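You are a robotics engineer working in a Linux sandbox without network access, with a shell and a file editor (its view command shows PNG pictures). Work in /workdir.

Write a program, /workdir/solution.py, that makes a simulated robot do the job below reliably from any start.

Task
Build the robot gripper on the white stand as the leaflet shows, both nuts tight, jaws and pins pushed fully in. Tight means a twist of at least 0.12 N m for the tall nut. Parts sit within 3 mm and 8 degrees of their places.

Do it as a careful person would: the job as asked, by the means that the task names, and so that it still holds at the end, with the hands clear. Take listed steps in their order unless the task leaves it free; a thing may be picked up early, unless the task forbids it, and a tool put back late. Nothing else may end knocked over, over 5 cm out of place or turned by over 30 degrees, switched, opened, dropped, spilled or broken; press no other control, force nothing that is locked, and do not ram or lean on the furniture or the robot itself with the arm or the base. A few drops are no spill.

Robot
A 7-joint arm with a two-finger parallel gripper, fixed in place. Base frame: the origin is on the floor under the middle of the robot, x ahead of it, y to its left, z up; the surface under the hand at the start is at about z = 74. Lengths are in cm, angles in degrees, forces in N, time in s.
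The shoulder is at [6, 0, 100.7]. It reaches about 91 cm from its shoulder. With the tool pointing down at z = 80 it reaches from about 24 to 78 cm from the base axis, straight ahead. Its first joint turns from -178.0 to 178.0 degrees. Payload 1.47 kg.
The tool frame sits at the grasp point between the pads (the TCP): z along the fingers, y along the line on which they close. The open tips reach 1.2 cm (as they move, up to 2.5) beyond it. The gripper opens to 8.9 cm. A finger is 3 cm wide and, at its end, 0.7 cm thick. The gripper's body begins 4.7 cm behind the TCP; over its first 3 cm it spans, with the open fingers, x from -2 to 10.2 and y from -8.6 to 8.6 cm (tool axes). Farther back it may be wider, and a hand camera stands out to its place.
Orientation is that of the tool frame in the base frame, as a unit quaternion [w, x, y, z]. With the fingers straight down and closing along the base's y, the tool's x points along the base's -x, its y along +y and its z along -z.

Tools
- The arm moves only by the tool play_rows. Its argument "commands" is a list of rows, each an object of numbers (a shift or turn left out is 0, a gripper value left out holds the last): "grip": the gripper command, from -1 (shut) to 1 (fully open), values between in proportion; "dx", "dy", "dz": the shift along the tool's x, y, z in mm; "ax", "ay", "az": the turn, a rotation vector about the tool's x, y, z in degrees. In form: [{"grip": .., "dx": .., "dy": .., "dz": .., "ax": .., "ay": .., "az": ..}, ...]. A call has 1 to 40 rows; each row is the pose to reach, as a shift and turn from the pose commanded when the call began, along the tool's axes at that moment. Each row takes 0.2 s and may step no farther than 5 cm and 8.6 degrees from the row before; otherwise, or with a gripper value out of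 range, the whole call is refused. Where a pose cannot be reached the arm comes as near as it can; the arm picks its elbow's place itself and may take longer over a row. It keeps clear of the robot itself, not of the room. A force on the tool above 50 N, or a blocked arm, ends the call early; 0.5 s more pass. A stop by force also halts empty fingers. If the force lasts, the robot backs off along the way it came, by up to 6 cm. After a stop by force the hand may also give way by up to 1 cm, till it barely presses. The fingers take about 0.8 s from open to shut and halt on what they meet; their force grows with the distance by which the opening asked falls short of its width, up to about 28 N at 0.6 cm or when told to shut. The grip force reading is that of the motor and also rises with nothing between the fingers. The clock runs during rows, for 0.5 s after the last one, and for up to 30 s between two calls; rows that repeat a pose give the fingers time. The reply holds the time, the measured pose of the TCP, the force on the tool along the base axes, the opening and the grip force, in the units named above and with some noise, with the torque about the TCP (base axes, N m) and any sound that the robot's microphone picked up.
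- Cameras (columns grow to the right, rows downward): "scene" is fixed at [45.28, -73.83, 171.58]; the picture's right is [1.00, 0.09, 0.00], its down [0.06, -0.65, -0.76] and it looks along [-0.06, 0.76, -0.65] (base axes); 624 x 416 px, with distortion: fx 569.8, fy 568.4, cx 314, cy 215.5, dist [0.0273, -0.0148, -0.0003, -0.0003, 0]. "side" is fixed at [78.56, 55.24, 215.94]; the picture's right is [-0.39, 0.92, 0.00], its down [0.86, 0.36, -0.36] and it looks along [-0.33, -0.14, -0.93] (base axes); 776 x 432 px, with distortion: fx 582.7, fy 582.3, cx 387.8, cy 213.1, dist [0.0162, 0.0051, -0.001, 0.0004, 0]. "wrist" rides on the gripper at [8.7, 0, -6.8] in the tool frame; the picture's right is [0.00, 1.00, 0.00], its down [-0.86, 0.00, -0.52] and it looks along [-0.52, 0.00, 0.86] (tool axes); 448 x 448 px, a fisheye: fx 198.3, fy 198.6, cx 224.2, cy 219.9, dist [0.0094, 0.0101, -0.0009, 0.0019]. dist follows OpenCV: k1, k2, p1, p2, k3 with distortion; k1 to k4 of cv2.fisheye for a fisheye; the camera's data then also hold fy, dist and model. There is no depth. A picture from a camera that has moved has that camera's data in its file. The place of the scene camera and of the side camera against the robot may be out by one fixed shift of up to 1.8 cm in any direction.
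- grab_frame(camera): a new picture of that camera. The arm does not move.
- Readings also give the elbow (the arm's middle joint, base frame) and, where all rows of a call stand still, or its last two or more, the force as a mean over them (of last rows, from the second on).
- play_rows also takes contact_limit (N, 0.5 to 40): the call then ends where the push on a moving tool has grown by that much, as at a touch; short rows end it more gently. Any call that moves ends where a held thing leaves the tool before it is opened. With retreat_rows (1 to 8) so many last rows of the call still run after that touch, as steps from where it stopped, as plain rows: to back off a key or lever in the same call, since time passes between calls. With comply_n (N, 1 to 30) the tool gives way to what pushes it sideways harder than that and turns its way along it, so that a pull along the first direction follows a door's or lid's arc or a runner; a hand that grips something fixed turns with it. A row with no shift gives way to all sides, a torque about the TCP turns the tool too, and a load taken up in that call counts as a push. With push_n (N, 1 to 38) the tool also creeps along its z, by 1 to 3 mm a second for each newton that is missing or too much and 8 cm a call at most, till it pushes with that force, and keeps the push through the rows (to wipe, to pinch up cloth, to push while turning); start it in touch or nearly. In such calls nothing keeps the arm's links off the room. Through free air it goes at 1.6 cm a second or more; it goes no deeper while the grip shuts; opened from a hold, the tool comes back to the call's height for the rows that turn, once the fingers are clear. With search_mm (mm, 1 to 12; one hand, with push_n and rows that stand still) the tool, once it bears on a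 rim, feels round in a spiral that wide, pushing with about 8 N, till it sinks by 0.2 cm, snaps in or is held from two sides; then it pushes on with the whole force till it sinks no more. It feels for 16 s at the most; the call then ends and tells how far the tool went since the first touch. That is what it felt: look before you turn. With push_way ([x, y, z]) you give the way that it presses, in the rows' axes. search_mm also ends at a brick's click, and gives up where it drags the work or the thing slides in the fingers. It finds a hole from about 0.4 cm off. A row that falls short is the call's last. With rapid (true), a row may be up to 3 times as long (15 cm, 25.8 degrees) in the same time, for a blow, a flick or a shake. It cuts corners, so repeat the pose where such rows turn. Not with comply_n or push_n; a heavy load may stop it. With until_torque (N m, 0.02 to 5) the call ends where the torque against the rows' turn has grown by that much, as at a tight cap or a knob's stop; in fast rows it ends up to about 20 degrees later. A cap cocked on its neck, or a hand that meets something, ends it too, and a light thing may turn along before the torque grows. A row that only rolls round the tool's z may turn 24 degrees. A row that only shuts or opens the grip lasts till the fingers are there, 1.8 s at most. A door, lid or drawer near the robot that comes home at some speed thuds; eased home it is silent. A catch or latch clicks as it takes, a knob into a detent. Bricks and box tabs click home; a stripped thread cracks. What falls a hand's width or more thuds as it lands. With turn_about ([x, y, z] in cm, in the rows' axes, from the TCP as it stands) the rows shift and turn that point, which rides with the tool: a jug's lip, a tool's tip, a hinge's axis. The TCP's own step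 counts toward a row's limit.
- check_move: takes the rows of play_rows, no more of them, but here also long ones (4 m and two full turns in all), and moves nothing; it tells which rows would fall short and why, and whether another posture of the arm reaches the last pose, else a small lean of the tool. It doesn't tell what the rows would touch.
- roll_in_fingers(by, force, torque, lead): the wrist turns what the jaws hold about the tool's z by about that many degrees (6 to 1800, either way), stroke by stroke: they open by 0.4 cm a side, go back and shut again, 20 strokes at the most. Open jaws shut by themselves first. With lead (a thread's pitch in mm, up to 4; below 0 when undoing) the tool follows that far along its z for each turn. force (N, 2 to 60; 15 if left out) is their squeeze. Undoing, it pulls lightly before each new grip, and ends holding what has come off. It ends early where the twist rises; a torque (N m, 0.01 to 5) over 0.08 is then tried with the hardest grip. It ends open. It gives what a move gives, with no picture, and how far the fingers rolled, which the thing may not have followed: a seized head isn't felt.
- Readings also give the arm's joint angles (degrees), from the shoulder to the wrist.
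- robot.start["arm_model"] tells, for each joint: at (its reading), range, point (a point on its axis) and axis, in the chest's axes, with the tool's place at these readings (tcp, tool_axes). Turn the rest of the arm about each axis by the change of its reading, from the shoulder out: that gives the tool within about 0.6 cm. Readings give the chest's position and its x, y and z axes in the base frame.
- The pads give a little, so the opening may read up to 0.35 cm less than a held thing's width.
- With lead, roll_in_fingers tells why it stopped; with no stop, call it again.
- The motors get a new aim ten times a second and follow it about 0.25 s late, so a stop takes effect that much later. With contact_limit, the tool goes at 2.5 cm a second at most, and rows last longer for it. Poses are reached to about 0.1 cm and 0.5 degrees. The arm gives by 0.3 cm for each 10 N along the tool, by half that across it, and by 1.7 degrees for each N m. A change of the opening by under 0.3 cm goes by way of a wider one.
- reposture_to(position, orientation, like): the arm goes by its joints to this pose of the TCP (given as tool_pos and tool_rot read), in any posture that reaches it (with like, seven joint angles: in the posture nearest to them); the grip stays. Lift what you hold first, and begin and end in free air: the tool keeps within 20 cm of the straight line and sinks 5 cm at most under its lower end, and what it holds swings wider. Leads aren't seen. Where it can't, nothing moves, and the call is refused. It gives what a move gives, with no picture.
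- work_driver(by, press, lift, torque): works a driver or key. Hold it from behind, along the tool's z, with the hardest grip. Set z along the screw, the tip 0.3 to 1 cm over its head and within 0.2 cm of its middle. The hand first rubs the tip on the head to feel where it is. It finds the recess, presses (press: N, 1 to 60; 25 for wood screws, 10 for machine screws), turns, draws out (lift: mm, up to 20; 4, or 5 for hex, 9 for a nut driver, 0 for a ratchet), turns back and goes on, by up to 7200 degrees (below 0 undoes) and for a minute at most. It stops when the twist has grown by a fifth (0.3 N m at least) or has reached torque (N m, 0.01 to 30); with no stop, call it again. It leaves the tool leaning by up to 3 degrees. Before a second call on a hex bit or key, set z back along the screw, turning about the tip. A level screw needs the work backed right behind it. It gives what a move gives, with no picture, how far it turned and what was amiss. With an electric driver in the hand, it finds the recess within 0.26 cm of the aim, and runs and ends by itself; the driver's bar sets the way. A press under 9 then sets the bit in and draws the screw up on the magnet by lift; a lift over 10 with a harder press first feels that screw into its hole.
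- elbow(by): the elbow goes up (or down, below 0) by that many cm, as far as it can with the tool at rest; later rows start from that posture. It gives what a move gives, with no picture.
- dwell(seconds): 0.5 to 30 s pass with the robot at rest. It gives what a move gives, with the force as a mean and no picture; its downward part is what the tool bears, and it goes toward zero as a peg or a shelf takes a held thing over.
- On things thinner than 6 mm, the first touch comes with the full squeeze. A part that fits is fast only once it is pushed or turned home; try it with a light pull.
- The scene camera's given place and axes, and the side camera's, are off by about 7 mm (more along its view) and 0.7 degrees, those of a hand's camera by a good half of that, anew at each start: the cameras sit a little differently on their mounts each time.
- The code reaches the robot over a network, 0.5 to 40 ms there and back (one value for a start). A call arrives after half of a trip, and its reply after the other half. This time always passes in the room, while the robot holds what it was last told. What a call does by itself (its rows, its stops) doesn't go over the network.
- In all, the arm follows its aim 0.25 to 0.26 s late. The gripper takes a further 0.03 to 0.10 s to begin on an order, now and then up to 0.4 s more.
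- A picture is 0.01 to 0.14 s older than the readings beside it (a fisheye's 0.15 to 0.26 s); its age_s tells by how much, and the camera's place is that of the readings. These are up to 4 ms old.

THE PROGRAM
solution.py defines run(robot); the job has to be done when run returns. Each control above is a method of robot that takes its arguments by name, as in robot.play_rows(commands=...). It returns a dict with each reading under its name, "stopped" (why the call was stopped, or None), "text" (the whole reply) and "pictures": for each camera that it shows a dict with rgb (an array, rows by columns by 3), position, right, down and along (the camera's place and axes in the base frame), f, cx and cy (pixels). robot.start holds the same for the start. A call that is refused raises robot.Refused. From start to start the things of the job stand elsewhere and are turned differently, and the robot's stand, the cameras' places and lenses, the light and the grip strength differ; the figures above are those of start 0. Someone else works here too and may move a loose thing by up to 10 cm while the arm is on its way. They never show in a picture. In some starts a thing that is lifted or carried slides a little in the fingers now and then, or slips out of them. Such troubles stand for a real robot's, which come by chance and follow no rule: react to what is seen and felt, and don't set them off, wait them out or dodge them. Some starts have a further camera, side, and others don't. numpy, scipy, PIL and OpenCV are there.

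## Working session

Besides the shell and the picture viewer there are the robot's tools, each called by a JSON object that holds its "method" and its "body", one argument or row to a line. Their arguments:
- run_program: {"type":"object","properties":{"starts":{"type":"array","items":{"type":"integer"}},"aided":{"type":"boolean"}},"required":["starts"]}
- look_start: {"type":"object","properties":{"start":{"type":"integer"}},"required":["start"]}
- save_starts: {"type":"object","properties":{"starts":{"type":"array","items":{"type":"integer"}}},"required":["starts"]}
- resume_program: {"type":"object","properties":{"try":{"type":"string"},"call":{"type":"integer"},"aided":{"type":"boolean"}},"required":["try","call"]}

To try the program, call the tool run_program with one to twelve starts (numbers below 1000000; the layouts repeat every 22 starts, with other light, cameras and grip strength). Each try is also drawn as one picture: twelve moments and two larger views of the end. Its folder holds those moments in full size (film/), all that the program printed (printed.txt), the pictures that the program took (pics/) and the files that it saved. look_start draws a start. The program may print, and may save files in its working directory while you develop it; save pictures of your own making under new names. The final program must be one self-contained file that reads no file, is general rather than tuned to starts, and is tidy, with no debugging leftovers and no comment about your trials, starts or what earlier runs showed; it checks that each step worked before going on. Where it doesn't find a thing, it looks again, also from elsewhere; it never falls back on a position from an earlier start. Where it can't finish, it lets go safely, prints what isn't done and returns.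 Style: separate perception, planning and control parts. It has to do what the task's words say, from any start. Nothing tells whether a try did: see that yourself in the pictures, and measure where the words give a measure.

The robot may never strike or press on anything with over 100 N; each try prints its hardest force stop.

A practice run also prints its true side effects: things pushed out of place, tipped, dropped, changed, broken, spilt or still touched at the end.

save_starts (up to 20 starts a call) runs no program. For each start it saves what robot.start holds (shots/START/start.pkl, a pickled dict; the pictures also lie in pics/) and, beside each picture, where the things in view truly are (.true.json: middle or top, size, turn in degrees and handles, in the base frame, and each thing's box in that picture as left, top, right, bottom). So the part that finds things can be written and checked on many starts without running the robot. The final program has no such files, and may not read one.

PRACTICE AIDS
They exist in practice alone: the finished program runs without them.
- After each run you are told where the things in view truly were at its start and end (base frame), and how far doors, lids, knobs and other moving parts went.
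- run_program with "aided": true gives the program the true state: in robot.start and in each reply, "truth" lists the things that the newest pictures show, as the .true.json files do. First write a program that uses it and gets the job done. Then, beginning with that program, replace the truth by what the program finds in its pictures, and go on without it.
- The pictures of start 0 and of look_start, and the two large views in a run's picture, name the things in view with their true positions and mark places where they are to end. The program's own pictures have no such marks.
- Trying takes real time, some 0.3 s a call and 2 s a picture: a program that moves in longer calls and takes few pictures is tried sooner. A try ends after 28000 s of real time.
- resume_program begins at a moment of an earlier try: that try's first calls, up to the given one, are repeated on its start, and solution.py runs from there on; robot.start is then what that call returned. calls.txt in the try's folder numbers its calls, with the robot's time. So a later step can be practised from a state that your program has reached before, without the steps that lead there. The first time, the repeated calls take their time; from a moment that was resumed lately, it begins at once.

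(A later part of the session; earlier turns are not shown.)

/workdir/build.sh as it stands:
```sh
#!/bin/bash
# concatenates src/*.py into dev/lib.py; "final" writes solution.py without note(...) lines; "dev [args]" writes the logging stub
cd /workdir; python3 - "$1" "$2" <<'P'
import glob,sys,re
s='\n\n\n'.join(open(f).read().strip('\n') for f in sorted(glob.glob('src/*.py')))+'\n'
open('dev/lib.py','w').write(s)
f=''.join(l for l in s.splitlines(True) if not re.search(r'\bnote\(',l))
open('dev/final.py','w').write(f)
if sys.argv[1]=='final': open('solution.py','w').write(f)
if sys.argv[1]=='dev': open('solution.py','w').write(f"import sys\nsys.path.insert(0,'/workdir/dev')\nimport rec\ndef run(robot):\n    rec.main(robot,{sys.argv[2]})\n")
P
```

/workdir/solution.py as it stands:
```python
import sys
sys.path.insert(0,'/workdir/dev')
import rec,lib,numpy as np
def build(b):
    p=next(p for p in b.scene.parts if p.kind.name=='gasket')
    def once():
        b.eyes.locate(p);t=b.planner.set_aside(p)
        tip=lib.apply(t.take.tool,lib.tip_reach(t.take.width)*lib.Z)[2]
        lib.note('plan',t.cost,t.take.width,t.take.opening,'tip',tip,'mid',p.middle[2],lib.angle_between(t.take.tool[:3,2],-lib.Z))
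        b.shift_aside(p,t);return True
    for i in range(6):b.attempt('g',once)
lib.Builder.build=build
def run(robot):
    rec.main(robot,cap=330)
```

{"method": "run_program", "body": {
  "starts": [1022,48,49],
  "aided": true
}}

```text
start 1022: the program ran to its end; ended at 332 s after 234 calls; force stops 0; side effects: pg gasket is still touched; picture: runs/020_start1022/film.png
truly, at the start (base frame, cm): adapter plate middle [48.4, 13.5, 75.3], turned -90.0 degrees; flat gasket middle [49.2, 20.9, 75.8], turned -90.0 degrees; gripper housing middle [36.9, 31.6, 76.6], turned 12.0 degrees; return spring middle [40.9, 7.6, 75.3], turned 5.0 degrees; gripper piston middle [56.8, 31.0, 76.5], turned 18.0 degrees; piston sensor middle [29.5, -4.2, 76.2], turned 132.0 degrees; jaw guide middle [37.6, -6.5, 75.5], turned 141.0 degrees; base jaw middle [34.8, 3.4, 76.0], turned 149.0 degrees; gripper finger middle [27.8, -38.1, 75.1], turned -135.0 degrees; locking pin middle [46.6, 5.4, 74.7], turned -60.0 degrees; finger pad middle [30.6, -24.0, 75.0], turned 63.0 degrees; base jaw middle [47.1, -50.4, 76.0], turned -52.0 degrees; gripper finger middle [50.2, -26.5, 77.9], turned 50.0 degrees; locking pin middle [60.3, -8.0, 74.7], turned -148.0 degrees; finger pad middle [40.7, -30.6, 75.8], turned 110.0 degrees; tall nut middle [45.3, -25.3, 76.1], turned -146.0 degrees
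truly, at the end (base frame, cm): adapter plate middle [48.4, 13.5, 75.3], turned -90.0 degrees; flat gasket middle [48.9, 30.4, 77.1], turned 120.0 degrees; gripper housing middle [36.9, 31.6, 76.6], turned 12.0 degrees; return spring middle [40.9, 7.6, 75.3], turned 5.0 degrees; gripper piston middle [56.8, 31.0, 76.5], turned 18.0 degrees; piston sensor middle [29.5, -4.2, 76.2], turned 132.0 degrees; jaw guide middle [37.6, -6.5, 75.5], turned 141.0 degrees; base jaw middle [34.8, 3.4, 76.0], turned 149.0 degrees; gripper finger middle [27.8, -38.1, 75.1], turned -135.0 degrees; locking pin middle [46.6, 5.4, 74.7], turned -60.0 degrees; finger pad middle [30.6, -24.0, 75.0], turned 63.0 degrees; base jaw middle [47.1, -50.4, 76.0], turned -52.0 degrees; gripper finger middle [50.2, -26.5, 77.9], turned 50.0 degrees; locking pin middle [60.3, -8.0, 74.7], turned -148.0 degrees; finger pad middle [40.7, -30.6, 75.8], turned 110.0 degrees; tall nut middle [45.3, -25.3, 76.1], turned -146.0 degrees

start 48: the program ran to its end; ended at 319 s after 239 calls; force stops 0; side effects: none; picture: runs/020_start48/film.png
truly, at the start (base frame, cm): adapter plate middle [29.0, 36.9, 75.0], turned 47.0 degrees; flat gasket middle [26.3, 58.3, 75.8], turned -39.0 degrees; gripper housing middle [18.0, 63.1, 76.6], turned 138.0 degrees; return spring middle [33.4, 68.0, 74.8], turned -53.0 degrees; gripper piston middle [26.8, 48.1, 76.5], turned 29.0 degrees; piston sensor middle [47.3, 50.9, 76.2], turned -4.0 degrees; jaw guide middle [77.9, 27.9, 75.0], turned 54.0 degrees; base jaw middle [32.3, 29.9, 76.0], turned -122.0 degrees; gripper finger middle [46.0, 11.1, 77.1], turned 172.0 degrees; locking pin middle [34.8, 43.7, 74.7], turned -68.0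 degrees; finger pad middle [59.6, 1.5, 75.8], turned 51.0 degrees; base jaw middle [45.1, 26.5, 76.8], turned 156.0 degrees; gripper finger middle [51.8, 4.3, 77.1], turned 105.0 degrees; locking pin middle [56.6, 22.7, 75.5], turned -85.0 degrees; finger pad middle [73.4, 13.0, 75.4], turned 78.0 degrees; tall nut middle [62.6, 12.6, 76.1], turned 159.0 degrees
truly, at the end (base frame, cm): adapter plate middle [29.0, 36.9, 75.0], turned 47.0 degrees; flat gasket middle [32.8, 52.6, 74.9], turned -15.0 degrees; gripper housing middle [18.0, 63.1, 76.6], turned 138.0 degrees; return spring middle [33.4, 68.0, 74.8], turned -53.0 degrees; gripper piston middle [26.8, 48.1, 76.5], turned 29.0 degrees; piston sensor middle [47.3, 50.9, 76.2], turned -4.0 degrees; jaw guide middle [77.9, 27.9, 75.0], turned 54.0 degrees; base jaw middle [32.3, 29.9, 76.0], turned -122.0 degrees; gripper finger middle [46.0, 11.1, 77.1], turned 172.0 degrees; locking pin middle [34.8, 43.7, 74.7], turned -68.0 degrees; finger pad middle [59.6, 1.5, 75.8], turned 51.0 degrees; base jaw middle [45.1, 26.5, 76.8], turned 156.0 degrees; gripper finger middle [51.8, 4.3, 77.1], turned 105.0 degrees; locking pin middle [56.6, 22.7, 75.5], turned -85.0 degrees; finger pad middle [73.4, 13.0, 75.4], turned 78.0 degrees; tall nut middle [62.6, 12.6, 76.1], turned 159.0 degrees

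start 49: the program ran to its end; ended at 309 s after 239 calls; force stops 0; side effects: none; picture: runs/020_start49/film.png
truly, at the start (base frame, cm): adapter plate middle [37.3, 16.5, 74.5], turned 29.0 degrees; flat gasket middle [30.7, 48.4, 75.8], turned -45.0 degrees; gripper housing middle [16.9, 50.3, 76.6], turned -7.0 degrees; return spring middle [50.3, 19.5, 75.4], turned -44.0 degrees; gripper piston middle [35.8, 44.0, 76.5], turned 163.0 degrees; piston sensor middle [58.1, 36.0, 76.2], turned -44.0 degrees; jaw guide middle [66.0, 22.2, 75.7], turned 157.0 degrees; base jaw middle [32.8, 28.2, 76.4], turned -45.0 degrees; gripper finger middle [52.5, 38.9, 77.1], turned 154.0 degrees; locking pin middle [70.4, -1.5, 75.5], turned -21.0 degrees; finger pad middle [58.7, 31.1, 75.0], turned 10.0 degrees; base jaw middle [59.9, 13.8, 76.8], turned -173.0 degrees; gripper finger middle [84.3, 4.3, 75.0], turned 69.0 degrees; locking pin middle [66.6, -12.5, 74.7], turned -129.0 degrees; finger pad middle [83.0, -2.4, 75.0], turned 100.0 degrees; tall nut middle [58.9, -10.6, 75.3], turned 163.0 degrees
truly, at the end (base frame, cm): adapter plate middle [37.3, 16.5, 74.5], turned 29.0 degrees; flat gasket middle [29.9, 37.8, 74.9], turned -45.0 degrees; gripper housing middle [16.9, 50.3, 76.6], turned -7.0 degrees; return spring middle [50.3, 19.5, 75.4], turned -44.0 degrees; gripper piston middle [35.8, 44.0, 76.5], turned 163.0 degrees; piston sensor middle [58.1, 36.0, 76.2], turned -44.0 degrees; jaw guide middle [66.0, 22.2, 75.7], turned 157.0 degrees; base jaw middle [32.8, 28.2, 76.4], turned -45.0 degrees; gripper finger middle [52.5, 38.9, 77.1], turned 154.0 degrees; locking pin middle [70.4, -1.5, 75.5], turned -21.0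 degrees; finger pad middle [58.7, 31.1, 75.0], turned 10.0 degrees; base jaw middle [59.9, 13.8, 76.8], turned -173.0 degrees; gripper finger middle [84.3, 4.3, 75.0], turned 69.0 degrees; locking pin middle [66.6, -12.5, 74.7], turned -129.0 degrees; finger pad middle [83.0, -2.4, 75.0], turned 100.0 degrees; tall nut middle [58.9, -10.6, 75.3], turned 163.0 degrees
```

```bash
cd /workdir; for s in 1022 48 49; do echo == $s; grep -E " (plan|shut|MISHAP|met|CRASH) " runs/020_start$s/log.txt | cut -d' ' -f5- | tr -s ' ' | awk '/^plan/{printf "\n"} {printf "%s ; ", $0}' | cut -c20-150; echo; done
```

```text
== 1022

 tip 76.05 mid 75.82 6.31 ; shut 7.82 7.80 [-0.04 -0.05 0.16] [0.4, -0.4, 0.4] ; MISHAP the part has slipped out of the fingers ; 
 tip 75.99 mid 75.77 5.39 ; shut 7.79 7.80 [-0.02 -0.07 0.29] [0.6, 0.4, 0.2] ; 
 tip 74.85 mid 74.95 0.00 ; shut 4.78 4.80 [ 0.04 -0.08 0.05] [-1.4, -1.4, 4.5] ; 
 tip 74.85 mid 74.95 0.00 ; shut 4.82 4.80 [ 0.03 -0.01 0.06] [0.3, 1.6, 3.4] ; 
 tip 74.85 mid 74.95 0.00 ; shut 4.82 4.80 [0.16 0. 0.04] [0.9, 0.4, 2.6] ; 
 tip 74.85 mid 74.95 0.00 ; shut 4.80 4.80 [-0.11 0.02 0.05] [0.6, 2.0, 2.5] ; 

== 48

 tip 75.69 mid 75.79 0.00 ; shut 4.82 4.80 [0.09 0.04 0.09] [0.5, -0.4, 2.0] ; 
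 tip 74.79 mid 74.89 0.00 ; shut 4.80 4.80 [-0.05 0.03 -0. ] [-0.3, -1.1, 2.9] ; 
 tip 74.79 mid 74.89 0.00 ; shut 4.77 4.80 [0.01 0.04 0.01] [1.2, 0.9, 2.1] ; 
 tip 74.79 mid 74.89 0.00 ; shut 4.80 4.80 [ 0.11 0.02 -0. ] [0.3, 1.1, 4.1] ; 
 tip 74.79 mid 74.89 0.00 ; shut 4.83 4.80 [ 0.03 -0.12 -0.01] [0.8, 1.5, 3.4] ; 
 tip 74.79 mid 74.89 0.00 ; shut 4.79 4.80 [0.02 0.02 0.01] [0.0, 0.2, 2.8] ; 

== 49

 tip 75.72 mid 75.82 0.00 ; shut 4.80 4.80 [-0.02 -0.13 0.2 ] [-0.5, -0.4, 0.0] ; 
 tip 74.82 mid 74.92 0.00 ; shut 4.79 4.80 [ 0.05 -0.04 0.01] [-0.7, 0.6, 4.5] ; 
 tip 74.82 mid 74.92 0.00 ; shut 4.82 4.80 [ 0.06 -0.11 0.01] [-1.4, 1.7, 5.3] ; 
 tip 74.82 mid 74.92 0.00 ; shut 4.78 4.80 [ 0.05 -0.04 0.02] [-0.9, -0.5, 2.6] ; 
 tip 74.82 mid 74.92 0.00 ; shut 4.78 4.80 [ 0.09 -0.04 0.03] [0.7, 0.2, 5.8] ; 
 tip 74.82 mid 74.92 0.00 ; shut 4.79 4.80 [ 0.13 -0. 0.01] [-1.3, -1.7, 7.9] ; 
```

```bash
cd /workdir
./build.sh dev "cap=3500"
```

```text
(no output)
```

{"method": "run_program", "body": {
  "starts": [1021,50,51,52,53,54,55,56,57,58,59],
  "aided": true
}}

```text
start 1021: the program ran to its end; ended at 1695 s after 958 calls; force stops 0; side effects: none; picture: runs/021_start1021/film.png
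truly, at the start (base frame, cm): adapter plate middle [40.0, 29.2, 75.1], turned -44.0 degrees; flat gasket middle [37.3, 48.6, 75.8], turned -44.0 degrees; gripper housing middle [32.1, 59.5, 76.6], turned -102.0 degrees; return spring middle [26.9, 48.1, 75.6], turned 93.0 degrees; gripper piston middle [62.8, 31.3, 75.7], turned -154.0 degrees; piston sensor middle [43.2, 23.6, 76.2], turned -115.0 degrees; jaw guide middle [48.1, 17.1, 75.5], turned -140.0 degrees; base jaw middle [50.2, 7.1, 76.0], turned -64.0 degrees; gripper finger middle [81.2, -6.9, 77.1], turned 175.0 degrees; locking pin middle [70.6, 8.6, 75.5], turned -131.0 degrees; finger pad middle [56.6, 0.3, 75.0], turned -61.0 degrees; base jaw middle [61.0, 20.9, 76.8], turned 11.0 degrees; gripper finger middle [65.8, -8.8, 77.1], turned 73.0 degrees; locking pin middle [69.7, -13.7, 74.7], turned 103.0 degrees; finger pad middle [72.0, 24.8, 75.4], turned -30.0 degrees; tall nut middle [78.4, -1.1, 76.1], turned -137.0 degrees
truly, at the end (base frame, cm): adapter plate middle [52.4, 28.3, 77.5], turned -45.0 degrees; flat gasket middle [52.4, 28.3, 78.2], turned -45.0 degrees; gripper housing middle [53.1, 27.5, 80.1], turned -46.0 degrees; return spring middle [52.4, 28.3, 79.7], turned 58.0 degrees; gripper piston middle [52.3, 28.3, 82.2], turned -147.0 degrees; piston sensor middle [52.9, 23.9, 80.9], turned 161.0 degrees; jaw guide middle [52.4, 28.3, 82.9], turned 135.0 degrees; base jaw middle [50.7, 30.0, 84.6], turned 135.0 degrees; gripper finger middle [50.7, 30.1, 88.0], turned 135.0 degrees; locking pin middle [53.5, 26.3, 85.7], turned -46.0 degrees; finger pad middle [51.1, 29.6, 90.4], turned 135.0 degrees; base jaw middle [54.0, 26.7, 84.6], turned -46.0 degrees; gripper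 finger middle [54.0, 26.7, 88.0], turned -46.0 degrees; locking pin middle [50.3, 29.6, 85.7], turned -45.0 degrees; finger pad middle [53.5, 27.2, 90.4], turned -47.0 degrees; tall nut middle [54.4, 30.4, 83.9], turned -90.0 degrees

start 50: the program ran to its end; ended at 1844 s after 1047 calls; force stops 0; side effects: none; picture: runs/021_start50/film.png
truly, at the start (base frame, cm): adapter plate middle [57.9, -3.0, 75.3], turned -39.0 degrees; flat gasket middle [61.0, 7.5, 75.8], turned -90.0 degrees; gripper housing middle [57.2, 16.0, 76.6], turned -119.0 degrees; return spring middle [43.0, 15.4, 74.8], turned 165.0 degrees; gripper piston middle [71.8, 15.9, 75.7], turned 121.0 degrees; piston sensor middle [42.7, -21.7, 76.2], turned 11.0 degrees; jaw guide middle [61.0, -35.5, 75.8], turned -90.0 degrees; base jaw middle [66.6, -17.1, 76.0], turned 127.0 degrees; gripper finger middle [48.1, -34.4, 77.9], turned -15.0 degrees; locking pin middle [41.4, -30.7, 74.7], turned -177.0 degrees; finger pad middle [40.1, -48.1, 75.0], turned 172.0 degrees; base jaw middle [41.3, -63.2, 76.0], turned 8.0 degrees; gripper finger middle [58.6, -47.5, 77.9], turned -151.0 degrees; locking pin middle [46.3, -59.9, 74.7], turned 2.0 degrees; finger pad middle [54.3, -41.4, 75.8], turned 7.0 degrees; tall nut middle [53.7, -12.8, 76.3], turned -7.0 degrees
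truly, at the end (base frame, cm): adapter plate middle [57.0, -17.0, 77.5], turned -90.0 degrees; flat gasket middle [57.0, -17.0, 78.2], turned -90.0 degrees; gripper housing middle [57.0, -18.1, 80.1], turned -90.0 degrees; return spring middle [57.0, -17.1, 79.7], turned 99.0 degrees; gripper piston middle [57.0, -17.0, 82.2], turned 99.0 degrees; piston sensor middle [54.3, -20.7, 80.9], turned -42.0 degrees; jaw guide middle [57.0, -17.1, 82.9], turned -90.0 degrees; base jaw middle [57.0, -19.3, 84.6], turned 89.0 degrees; gripper finger middle [57.1, -19.3, 88.0], turned -91.0 degrees; locking pin middle [56.4, -19.3, 85.7], turned -89.0 degrees; finger pad middle [57.1, -15.3, 90.4], turned 90.0 degrees; base jaw middle [57.1, -14.7, 84.6], turned 90.0 degrees; gripper finger middle [57.1, -14.7, 88.0], turned 90.0 degrees; locking pin middle [56.5, -14.7, 85.7], turned -92.0 degrees; finger pad middle [57.1, -18.7, 90.4], turned -91.0 degrees; tall nut middle [54.0, -17.0, 83.9], turned 15.0 degrees

start 51: the program ran to its end; ended at 1759 s after 997 calls; force stops 0; side effects: none; picture: runs/021_start51/film.png
truly, at the start (base frame, cm): adapter plate middle [30.0, 55.9, 75.3], turned -142.0 degrees; flat gasket middle [23.7, 62.6, 75.8], turned -45.0 degrees; gripper housing middle [20.8, 71.3, 76.6], turned 49.0 degrees; return spring middle [12.9, 64.5, 75.6], turned 102.0 degrees; gripper piston middle [7.6, 52.3, 75.7], turned -73.0 degrees; piston sensor middle [43.6, 48.3, 74.7], turned -71.0 degrees; jaw guide middle [48.8, 44.8, 75.6], turned 43.0 degrees; base jaw middle [48.7, 29.2, 76.8], turned 180.0 degrees; gripper finger middle [25.5, 32.4, 77.1], turned -86.0 degrees; locking pin middle [35.9, 33.5, 74.7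], turned 52.0 degrees; finger pad middle [70.1, 43.2, 75.0], turned 159.0 degrees; base jaw middle [60.9, 20.5, 76.8], turned -173.0 degrees; gripper finger middle [61.5, 1.9, 77.1], turned 124.0 degrees; locking pin middle [67.7, 29.7, 76.0], turned 175.0 degrees; finger pad middle [73.2, 8.7, 75.0], turned -41.0 degrees; tall nut middle [64.6, 5.5, 75.3], turned -176.0 degrees
truly, at the end (base frame, cm): adapter plate middle [38.2, 42.4, 77.5], turned 135.0 degrees; flat gasket middle [38.2, 42.4, 78.2], turned -45.0 degrees; gripper housing middle [39.0, 41.7, 80.1], turned -45.0 degrees; return spring middle [38.2, 42.5, 79.7], turned 76.0 degrees; gripper piston middle [38.2, 42.5, 82.2], turned -101.0 degrees; piston sensor middle [38.9, 38.0, 80.9], turned 116.0 degrees; jaw guide middle [38.2, 42.4, 82.9], turned -45.0 degrees; base jaw middle [39.8, 40.9, 84.6], turned -45.0 degrees; gripper finger middle [39.8, 40.9, 88.0], turned -45.0 degrees; locking pin middle [39.4, 40.4, 85.7], turned 135.0 degrees; finger pad middle [39.4, 41.3, 90.4], turned -45.0 degrees; base jaw middle [36.5, 44.1, 84.6], turned -44.0 degrees; gripper finger middle [36.5, 44.1, 88.0], turned 136.0 degrees; locking pin middle [36.1, 43.6, 85.7], turned 134.0 degrees; finger pad middle [36.9, 43.7, 90.4], turned 136.0 degrees; tall nut middle [40.3, 44.6, 83.9], turned -152.0 degrees

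start 52: the program ran to its end; ended at 1728 s after 961 calls; force stops 0; side effects: none; picture: runs/021_start52/film.png
truly, at the start (base frame, cm): adapter plate middle [28.2, 33.4, 75.0], turned 74.0 degrees; flat gasket middle [37.6, 47.5, 75.8], turned -27.0 degrees; gripper housing middle [20.1, 50.9, 76.6], turned -127.0 degrees; return spring middle [40.3, 38.3, 75.6], turned 163.0 degrees; gripper piston middle [38.0, 21.8, 75.7], turned 3.0 degrees; piston sensor middle [38.1, 33.7, 77.0], turned -50.0 degrees; jaw guide middle [79.8, -2.1, 75.6], turned 79.0 degrees; base jaw middle [50.7, 10.8, 76.8], turned -70.0 degrees; gripper finger middle [63.0, 31.9, 77.1], turned -149.0 degrees; locking pin middle [51.4, 3.3, 74.7], turned -13.0 degrees; finger pad middle [44.8, 16.7, 75.0], turned 108.0 degrees; base jaw middle [62.6, 16.2, 76.8], turned 92.0 degrees; gripper finger middle [59.8, 25.3, 75.8], turned -168.0 degrees; locking pin middle [57.5, 39.5, 74.7], turned -76.0 degrees; finger pad middle [77.5, 9.1, 75.8], turned 83.0 degrees; tall nut middle [57.6, -2.5, 75.3], turned 76.0 degrees
truly, at the end (base frame, cm): adapter plate middle [52.4, 28.3, 77.5], turned 135.0 degrees; flat gasket middle [52.4, 28.3, 78.2], turned -45.0 degrees; gripper housing middle [53.1, 27.6, 80.1], turned -45.0 degrees; return spring middle [52.4, 28.3, 79.7], turned 148.0 degrees; gripper piston middle [52.4, 28.3, 82.2], turned -11.0 degrees; piston sensor middle [53.0, 23.8, 80.9], turned -148.0 degrees; jaw guide middle [52.4, 28.3, 82.9], turned -45.0 degrees; base jaw middle [50.7, 30.0, 84.6], turned 135.0 degrees; gripper finger middle [54.0, 26.7, 88.0], turned -45.0 degrees; locking pin middle [50.3, 29.6, 85.7], turned -45.0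 degrees; finger pad middle [53.5, 27.1, 90.4], turned -45.0 degrees; base jaw middle [54.0, 26.7, 84.6], turned -45.0 degrees; gripper finger middle [50.7, 30.0, 88.0], turned 135.0 degrees; locking pin middle [53.5, 26.2, 85.7], turned -45.0 degrees; finger pad middle [51.1, 29.6, 90.4], turned 135.0 degrees; tall nut middle [54.4, 30.4, 83.9], turned 89.0 degrees

start 53: the program ran to its end; ended at 1808 s after 1047 calls; force stops 0; side effects: none; picture: runs/021_start53/film.png
truly, at the start (base frame, cm): adapter plate middle [40.0, 29.2, 75.1], turned -44.0 degrees; flat gasket middle [37.3, 48.6, 75.8], turned -44.0 degrees; gripper housing middle [32.1, 59.5, 76.6], turned -102.0 degrees; return spring middle [26.9, 48.1, 75.6], turned 93.0 degrees; gripper piston middle [62.8, 31.3, 75.7], turned -154.0 degrees; piston sensor middle [43.2, 23.6, 76.2], turned -115.0 degrees; jaw guide middle [48.1, 17.1, 75.5], turned -140.0 degrees; base jaw middle [50.2, 7.1, 76.0], turned -64.0 degrees; gripper finger middle [81.2, -6.9, 77.1], turned 175.0 degrees; locking pin middle [70.6, 8.6, 75.5], turned -131.0 degrees; finger pad middle [56.6, 0.3, 75.0], turned -61.0 degrees; base jaw middle [61.0, 20.9, 76.8], turned 11.0 degrees; gripper finger middle [65.8, -8.8, 77.1], turned 73.0 degrees; locking pin middle [69.7, -13.7, 74.7], turned 103.0 degrees; finger pad middle [72.0, 24.8, 75.4], turned -30.0 degrees; tall nut middle [78.4, -1.1, 76.1], turned -137.0 degrees
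truly, at the end (base frame, cm): adapter plate middle [52.3, 28.3, 77.5], turned -45.0 degrees; flat gasket middle [52.3, 28.3, 78.2], turned -45.0 degrees; gripper housing middle [53.1, 27.5, 80.1], turned -45.0 degrees; return spring middle [52.3, 28.4, 79.7], turned 51.0 degrees; gripper piston middle [52.3, 28.3, 82.2], turned -146.0 degrees; piston sensor middle [52.9, 23.9, 80.9], turned 168.0 degrees; jaw guide middle [52.4, 28.3, 82.9], turned 135.0 degrees; base jaw middle [50.7, 30.0, 84.6], turned 136.0 degrees; gripper finger middle [50.7, 30.0, 88.0], turned 136.0 degrees; locking pin middle [53.5, 26.3, 85.7], turned -46.0 degrees; finger pad middle [51.1, 29.6, 90.4], turned 136.0 degrees; base jaw middle [54.0, 26.7, 84.6], turned -46.0 degrees; gripper finger middle [54.0, 26.7, 88.0], turned -46.0 degrees; locking pin middle [50.3, 29.6, 85.7], turned -45.0 degrees; finger pad middle [53.6, 27.2, 90.4], turned -46.0 degrees; tall nut middle [54.4, 30.4, 83.9], turned -94.0 degrees

start 54: the program ran to its end; ended at 1729 s after 987 calls; force stops 0; side effects: none; picture: runs/021_start54/film.png
truly, at the start (base frame, cm): adapter plate middle [48.4, 13.5, 75.3], turned -90.0 degrees; flat gasket middle [49.2, 20.9, 75.8], turned -90.0 degrees; gripper housing middle [36.9, 31.6, 76.6], turned 12.0 degrees; return spring middle [40.9, 7.6, 75.3], turned 5.0 degrees; gripper piston middle [56.8, 31.0, 76.5], turned 18.0 degrees; piston sensor middle [29.5, -4.2, 76.2], turned 132.0 degrees; jaw guide middle [37.6, -6.5, 75.5], turned 141.0 degrees; base jaw middle [34.8, 3.4, 76.0], turned 149.0 degrees; gripper finger middle [27.8, -38.1, 75.1], turned -135.0 degrees; locking pin middle [46.6, 5.4, 74.7], turned -60.0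 degrees; finger pad middle [30.6, -24.0, 75.0], turned 63.0 degrees; base jaw middle [47.1, -50.4, 76.0], turned -52.0 degrees; gripper finger middle [50.2, -26.5, 77.9], turned 50.0 degrees; locking pin middle [60.3, -8.0, 74.7], turned -148.0 degrees; finger pad middle [40.7, -30.6, 75.8], turned 110.0 degrees; tall nut middle [45.3, -25.3, 76.1], turned -146.0 degrees
truly, at the end (base frame, cm): adapter plate middle [47.1, -2.0, 77.5], turned -90.0 degrees; flat gasket middle [47.1, -2.0, 78.2], turned 90.0 degrees; gripper housing middle [47.1, -3.1, 80.1], turned -90.0 degrees; return spring middle [47.0, -2.0, 79.7], turned 103.0 degrees; gripper piston middle [47.1, -1.9, 82.3], turned -11.0 degrees; piston sensor middle [44.4, -5.6, 80.9], turned 54.0 degrees; jaw guide middle [47.0, -2.0, 82.9], turned -90.0 degrees; base jaw middle [47.1, -4.2, 84.6], turned -90.0 degrees; gripper finger middle [47.1, 0.5, 88.0], turned 90.0 degrees; locking pin middle [46.5, 0.5, 85.7], turned 95.0 degrees; finger pad middle [47.1, -3.7, 90.4], turned -90.0 degrees; base jaw middle [47.1, 0.5, 84.6], turned 90.0 degrees; gripper finger middle [47.1, -4.2, 88.0], turned -90.0 degrees; locking pin middle [46.5, -4.2, 85.7], turned -90.0 degrees; finger pad middle [47.1, -0.1, 90.4], turned 90.0 degrees; tall nut middle [44.0, -2.0, 83.9], turned -133.0 degrees

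start 55: the program ran to its end; ended at 1717 s after 957 calls; force stops 0; side effects: none; picture: runs/021_start55/film.png
truly, at the start (base frame, cm): adapter plate middle [62.1, 23.2, 74.5], turned -53.0 degrees; flat gasket middle [50.1, 8.3, 75.4], turned -106.0 degrees; gripper housing middle [46.4, 22.0, 76.6], turned 89.0 degrees; return spring middle [33.1, -4.6, 74.8], turned -146.0 degrees; gripper piston middle [57.1, -16.8, 75.7], turned -107.0 degrees; piston sensor middle [60.8, 7.6, 74.8], turned 86.0 degrees; jaw guide middle [59.0, -58.2, 75.0], turned -98.0 degrees; base jaw middle [61.3, -10.1, 76.0], turned -145.0 degrees; gripper finger middle [62.8, -37.6, 77.1], turned 97.0 degrees; locking pin middle [41.2, 4.4, 75.5], turned -141.0 degrees; finger pad middle [44.9, -22.7, 75.8], turned 31.0 degrees; base jaw middle [51.5, -43.2, 76.8], turned 26.0 degrees; gripper finger middle [33.5, -54.7, 75.0], turned -1.0 degrees; locking pin middle [55.6, -6.5, 74.7], turned 57.0 degrees; finger pad middle [47.5, -54.0, 75.0], turned 169.0 degrees; tall nut middle [29.8, -16.4, 75.3], turned -178.0 degrees
truly, at the end (base frame, cm): adapter plate middle [47.1, -12.0, 77.5], turned -90.0 degrees; flat gasket middle [47.1, -12.0, 78.2], turned 90.0 degrees; gripper housing middle [47.0, -13.1, 80.1], turned -90.0 degrees; return spring middle [47.1, -12.1, 79.7], turned -155.0 degrees; gripper piston middle [47.0, -12.0, 82.2], turned -101.0 degrees; piston sensor middle [44.4, -15.7, 80.9], turned 156.0 degrees; jaw guide middle [47.0, -12.1, 82.9], turned -90.0 degrees; base jaw middle [47.0, -14.3, 84.6], turned 90.0 degrees; gripper finger middle [47.1, -14.3, 88.0], turned -90.0 degrees; locking pin middle [46.4, -9.7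, 85.7], turned -91.0 degrees; finger pad middle [47.1, -13.7, 90.4], turned -90.0 degrees; base jaw middle [47.0, -9.7, 84.6], turned 90.0 degrees; gripper finger middle [47.1, -9.7, 88.0], turned 90.0 degrees; locking pin middle [46.4, -14.3, 85.7], turned -89.0 degrees; finger pad middle [47.1, -10.3, 90.4], turned 90.0 degrees; tall nut middle [44.0, -12.0, 83.9], turned -176.0 degrees

start 56: the program ran to its end; ended at 1864 s after 1063 calls; force stops 0; side effects: none; picture: runs/021_start56/film.png
truly, at the start (base frame, cm): adapter plate middle [36.6, 49.7, 75.3], turned -57.0 degrees; flat gasket middle [26.4, 53.3, 75.6], turned -67.0 degrees; gripper housing middle [24.7, 71.4, 76.5], turned -131.0 degrees; return spring middle [36.1, 22.8, 74.8], turned -20.0 degrees; gripper piston middle [50.9, 45.7, 75.7], turned -14.0 degrees; piston sensor middle [32.1, 32.3, 76.2], turned 28.0 degrees; jaw guide middle [62.4, 30.2, 75.8], turned 95.0 degrees; base jaw middle [24.6, 33.0, 76.0], turned -176.0 degrees; gripper finger middle [83.1, 12.8, 75.1], turned -30.0 degrees; locking pin middle [65.6, 15.4, 75.5], turned 71.0 degrees; finger pad middle [48.1, 22.8, 75.8], turned 34.0 degrees; base jaw middle [55.8, 13.1, 76.8], turned 79.0 degrees; gripper finger middle [62.6, 9.9, 77.9], turned 104.0 degrees; locking pin middle [75.8, 16.1, 75.5], turned -67.0 degrees; finger pad middle [57.8, 19.8, 75.8], turned 164.0 degrees; tall nut middle [50.3, 4.7, 75.3], turned -164.0 degrees
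truly, at the end (base frame, cm): adapter plate middle [45.3, 35.4, 77.5], turned -45.0 degrees; flat gasket middle [45.2, 35.3, 78.2], turned -45.0 degrees; gripper housing middle [46.0, 34.6, 80.1], turned -45.0 degrees; return spring middle [45.2, 35.3, 79.7], turned -7.0 degrees; gripper piston middle [45.2, 35.4, 82.2], turned -15.0 degrees; piston sensor middle [45.9, 31.0, 80.9], turned -62.0 degrees; jaw guide middle [45.2, 35.3, 82.9], turned -45.0 degrees; base jaw middle [43.6, 37.0, 84.6], turned 135.0 degrees; gripper finger middle [43.6, 37.0, 88.0], turned 135.0 degrees; locking pin middle [46.4, 33.3, 85.7], turned -44.0 degrees; finger pad middle [46.4, 34.2, 90.4], turned -46.0 degrees; base jaw middle [46.8, 33.7, 84.6], turned -45.0 degrees; gripper finger middle [46.9, 33.7, 88.0], turned -45.0 degrees; locking pin middle [43.2, 36.5, 85.7], turned -45.0 degrees; finger pad middle [44.0, 36.6, 90.4], turned 135.0 degrees; tall nut middle [43.1, 33.2, 83.9], turned -151.0 degrees

start 57: the program ran to its end; ended at 1642 s after 937 calls; force stops 0; side effects: none; picture: runs/021_start57/film.png
truly, at the start (base frame, cm): adapter plate middle [13.7, 59.0, 74.5], turned 2.0 degrees; flat gasket middle [-15.8, 49.4, 75.8], turned 0.0 degrees; gripper housing middle [-24.9, 39.7, 76.6], turned 21.0 degrees; return spring middle [0.6, 35.4, 74.8], turned -96.0 degrees; gripper piston middle [-9.2, 52.5, 76.5], turned -63.0 degrees; piston sensor middle [-3.9, 46.5, 77.0], turned 74.0 degrees; jaw guide middle [36.1, 44.4, 75.8], turned 103.0 degrees; base jaw middle [15.0, 44.2, 76.0], turned 102.0 degrees; gripper finger middle [7.0, 60.5, 77.1], turned -50.0 degrees; locking pin middle [1.0, 52.0, 75.7], turned 2.0 degrees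; finger pad middle [31.3, 57.1, 75.8], turned 86.0 degrees; base jaw middle [8.3, 37.5, 76.0], turned -69.0 degrees; gripper finger middle [45.5, 38.7, 77.9], turned -159.0 degrees; locking pin middle [51.5, 33.1, 74.7], turned -129.0 degrees; finger pad middle [39.9, 54.1, 75.8], turned 53.0 degrees; tall nut middle [28.1, 29.2, 75.3], turned -96.0 degrees
truly, at the end (base frame, cm): adapter plate middle [7.0, 47.0, 77.5], turned 180.0 degrees; flat gasket middle [7.0, 47.0, 78.2], turned 180.0 degrees; gripper housing middle [8.1, 47.0, 80.1], turned -1.0 degrees; return spring middle [7.0, 47.0, 79.7], turned -105.0 degrees; gripper piston middle [7.0, 47.1, 82.2], turned -78.0 degrees; piston sensor middle [10.5, 44.3, 80.9], turned -29.0 degrees; jaw guide middle [7.0, 47.0, 82.9], turned 180.0 degrees; base jaw middle [4.7, 47.1, 84.6], turned -180.0 degrees; gripper finger middle [9.3, 47.1, 88.0], turned 0.0 degrees; locking pin middle [9.3, 46.5, 85.7], turned 2.0 degrees; finger pad middle [8.7, 47.1, 90.4], turned 0.0 degrees; base jaw middle [9.3, 47.1, 84.6], turned 0.0 degrees; gripper finger middle [4.6, 47.1, 88.0], turned -180.0 degrees; locking pin middle [4.7, 46.5, 85.7], turned 0.0 degrees; finger pad middle [5.2, 47.1, 90.4], turned -180.0 degrees; tall nut middle [7.0, 50.0, 83.9], turned -81.0 degrees

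start 58: the program ran to its end; ended at 2242 s after 1309 calls; force stops 0; side effects: none; picture: runs/021_start58/film.png
truly, at the start (base frame, cm): adapter plate middle [11.8, 39.8, 74.5], turned 180.0 degrees; flat gasket middle [23.6, 55.9, 75.8], turned -29.0 degrees; gripper housing middle [16.0, 61.0, 76.6], turned -137.0 degrees; return spring middle [44.4, 34.2, 75.8], turned -30.0 degrees; gripper piston middle [33.2, 27.3, 75.7], turned -3.0 degrees; piston sensor middle [18.3, 35.8, 76.2], turned -152.0 degrees; jaw guide middle [38.9, 44.9, 75.7], turned 153.0 degrees; base jaw middle [43.1, 28.7, 76.0], turned 62.0 degrees; gripper finger middle [47.1, 35.2, 75.2], turned -158.0 degrees; locking pin middle [25.5, 46.9, 75.5], turned -1.0 degrees; finger pad middle [58.0, -4.6, 75.0], turned -118.0 degrees; base jaw middle [59.0, 13.1, 76.8], turned 106.0 degrees; gripper finger middle [53.9, 6.4, 77.9], turned 31.0 degrees; locking pin middle [35.4, 21.5, 74.7], turned 131.0 degrees; finger pad middle [73.9, 7.7, 75.0], turned 91.0 degrees; tall nut middle [42.5, 5.0, 75.3], turned -85.0 degrees
truly, at the end (base frame, cm): adapter plate middle [38.2, 35.4, 77.5], turned 135.0 degrees; flat gasket middle [38.2, 35.4, 78.2], turned -45.0 degrees; gripper housing middle [39.0, 34.6, 80.1], turned -45.0 degrees; return spring middle [38.1, 35.2, 79.7], turned -41.0 degrees; gripper piston middle [38.2, 35.4, 82.2], turned 11.0 degrees; piston sensor middle [38.8, 30.9, 80.9], turned 88.0 degrees; jaw guide middle [38.2, 35.4, 82.9], turned 135.0 degrees; base jaw middle [39.8, 33.8, 84.6], turned -45.0 degrees; gripper finger middle [39.9, 33.8, 88.0], turned -45.0 degrees; locking pin middle [36.2, 36.7, 85.7], turned -47.0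 degrees; finger pad middle [39.5, 34.2, 90.4], turned -45.0 degrees; base jaw middle [36.6, 37.1, 84.6], turned -45.0 degrees; gripper finger middle [36.6, 37.1, 88.0], turned 135.0 degrees; locking pin middle [39.4, 33.4, 85.7], turned -45.0 degrees; finger pad middle [37.0, 36.7, 90.4], turned 135.0 degrees; tall nut middle [36.1, 33.2, 83.9], turned -77.0 degrees

start 59: the program ran to its end; ended at 1906 s after 1105 calls; force stops 0; side effects: none; picture: runs/021_start59/film.png
truly, at the start (base frame, cm): adapter plate middle [45.3, 37.7, 75.2], turned -95.0 degrees; flat gasket middle [50.0, 54.5, 75.7], turned -88.0 degrees; gripper housing middle [49.9, 64.3, 76.6], turned -82.0 degrees; return spring middle [58.2, 34.9, 74.8], turned -61.0 degrees; gripper piston middle [32.0, 33.8, 75.7], turned -140.0 degrees; piston sensor middle [61.9, 45.3, 76.2], turned -94.0 degrees; jaw guide middle [54.1, 18.6, 75.9], turned -38.0 degrees; base jaw middle [32.1, 39.6, 76.0], turned -33.0 degrees; gripper finger middle [29.2, 10.1, 75.1], turned 141.0 degrees; locking pin middle [36.7, 24.6, 74.7], turned -173.0 degrees; finger pad middle [59.7, 5.3, 75.0], turned 160.0 degrees; base jaw middle [36.7, -4.5, 76.8], turned 113.0 degrees; gripper finger middle [68.9, 0.2, 77.1], turned 9.0 degrees; locking pin middle [32.6, -13.4, 74.7], turned -142.0 degrees; finger pad middle [40.2, 21.1, 75.4], turned 104.0 degrees; tall nut middle [61.3, -3.1, 75.3], turned -96.0 degrees
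truly, at the end (base frame, cm): adapter plate middle [47.0, 28.0, 77.5], turned -90.0 degrees; flat gasket middle [47.0, 28.0, 78.2], turned 90.0 degrees; gripper housing middle [47.0, 26.9, 80.1], turned -90.0 degrees; return spring middle [47.1, 28.0, 79.7], turned -61.0 degrees; gripper piston middle [47.0, 28.1, 82.2], turned -169.0 degrees; piston sensor middle [44.3, 24.4, 80.9], turned -54.0 degrees; jaw guide middle [47.0, 28.0, 82.9], turned 90.0 degrees; base jaw middle [47.0, 25.8, 84.6], turned 89.0 degrees; gripper finger middle [47.1, 25.8, 88.0], turned -91.0 degrees; locking pin middle [46.4, 25.8, 85.7], turned -90.0 degrees; finger pad middle [47.1, 29.8, 90.4], turned 90.0 degrees; base jaw middle [47.1, 30.4, 84.6], turned -90.0 degrees; gripper finger middle [47.1, 30.4, 88.0], turned 90.0 degrees; locking pin middle [46.5, 30.4, 85.7], turned -90.0 degrees; finger pad middle [47.0, 26.4, 90.4], turned -91.0 degrees; tall nut middle [44.0, 28.0, 83.9], turned -85.0 degrees
```

```bash
cd /workdir; cat > dev/sum.sh <<'E'
#!/bin/bash
# sum.sh RUN: mishaps per start
for d in /workdir/runs/$1_start*; do echo -n "${d##*start}: "; awk '/ STEP /{st=$6} /MISHAP|CRASH|nocarry/{m=$0; sub(/.*MISHAP (the )?/,"",m); sub(/part has slipped.*/,"slip",m); sub(/is not where.*/,"gone",m); sub(/.*nocarry.*/,"nocarry",m); printf "[%s %s %s] ", st,$1,m}' $d/log.txt | cut -c1-600 | tr -d '\n'; tail -1 $d/log.txt | cut -d' ' -f3,5-; done
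E
chmod +x dev/sum.sh; dev/sum.sh 021
```

```text
1021: t1695 END []
50: [8 #123 nocarry] t1844 END []
51: [-1 #22 pin has been moved] [-1 #25 pin gone] [3 #61 nocarry] t1759 END []
52: [12 #168 nocarry] t1728 END []
53: [10 #150 slip] [10 #157 slip] [15 #224 fingers met something on their way to the part] t1808 END []
54: [7 #86 nut gone] [14 #193 pin gone] [14 #200 pin gone] t1730 END []
55: t1717 END []
56: [5 #69 slip] [9 #135 slip] [14 #207 pin gone] t1864 END []
57: t1642 END []
58: [0 #28 slip] [9 #148 part has slid too far in the fingers] [9 #153 slip] [9 #160 nocarry] [10 #190 part does not sit in its place] [11 #225 nocarry] [12 #239 part has slid too far in the fingers] [14 #265 pin has been moved] [14 #268 pin gone] t2242 END []
59: [11 #160 nocarry] [16 #227 nocarry] [16 #232 nocarry] [16 #237 nocarry] t1906 END []
```

```bash
cd /workdir && ls && ls src && wc -l src/* && cat build.sh
```

```text
build.sh
data
dev
pics
runs
shots
solution.py
src
start0
00_head.py
10_solids.py
11_shapes.py
12_kinds.py
20_views.py
21_locate.py
22_bench.py
30_kinematics.py
31_grasps.py
32_steps.py
40_arm.py
41_hand.py
42_eyes.py
43_builder.py
   113 src/00_head.py
   194 src/10_solids.py
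   110 src/11_shapes.py
   138 src/12_kinds.py
   291 src/20_views.py
   318 src/21_locate.py
    64 src/22_bench.py
   245 src/30_kinematics.py
   241 src/31_grasps.py
   265 src/32_steps.py
   120 src/40_arm.py
   134 src/41_hand.py
   200 src/42_eyes.py
   242 src/43_builder.py
  2675 total
#!/bin/bash
# concatenates src/*.py into dev/lib.py; "final" writes solution.py without note(...) lines; "dev [args]" writes the logging stub
cd /workdir; python3 - "$1" "$2" <<'P'
import glob,sys,re
s='\n\n\n'.join(open(f).read().strip('\n') for f in sorted(glob.glob('src/*.py')))+'\n'
open('dev/lib.py','w').write(s)
f=''.join(l for l in s.splitlines(True) if not re.search(r'\bnote\(',l))
open('dev/final.py','w').write(f)
if sys.argv[1]=='final': open('solution.py','w').write(f)
if sys.argv[1]=='dev': open('solution.py','w').write(f"import sys\nsys.path.insert(0,'/workdir/dev')\nimport rec\ndef run(robot):\n    rec.main(robot,{sys.argv[2]})\n")
P
```

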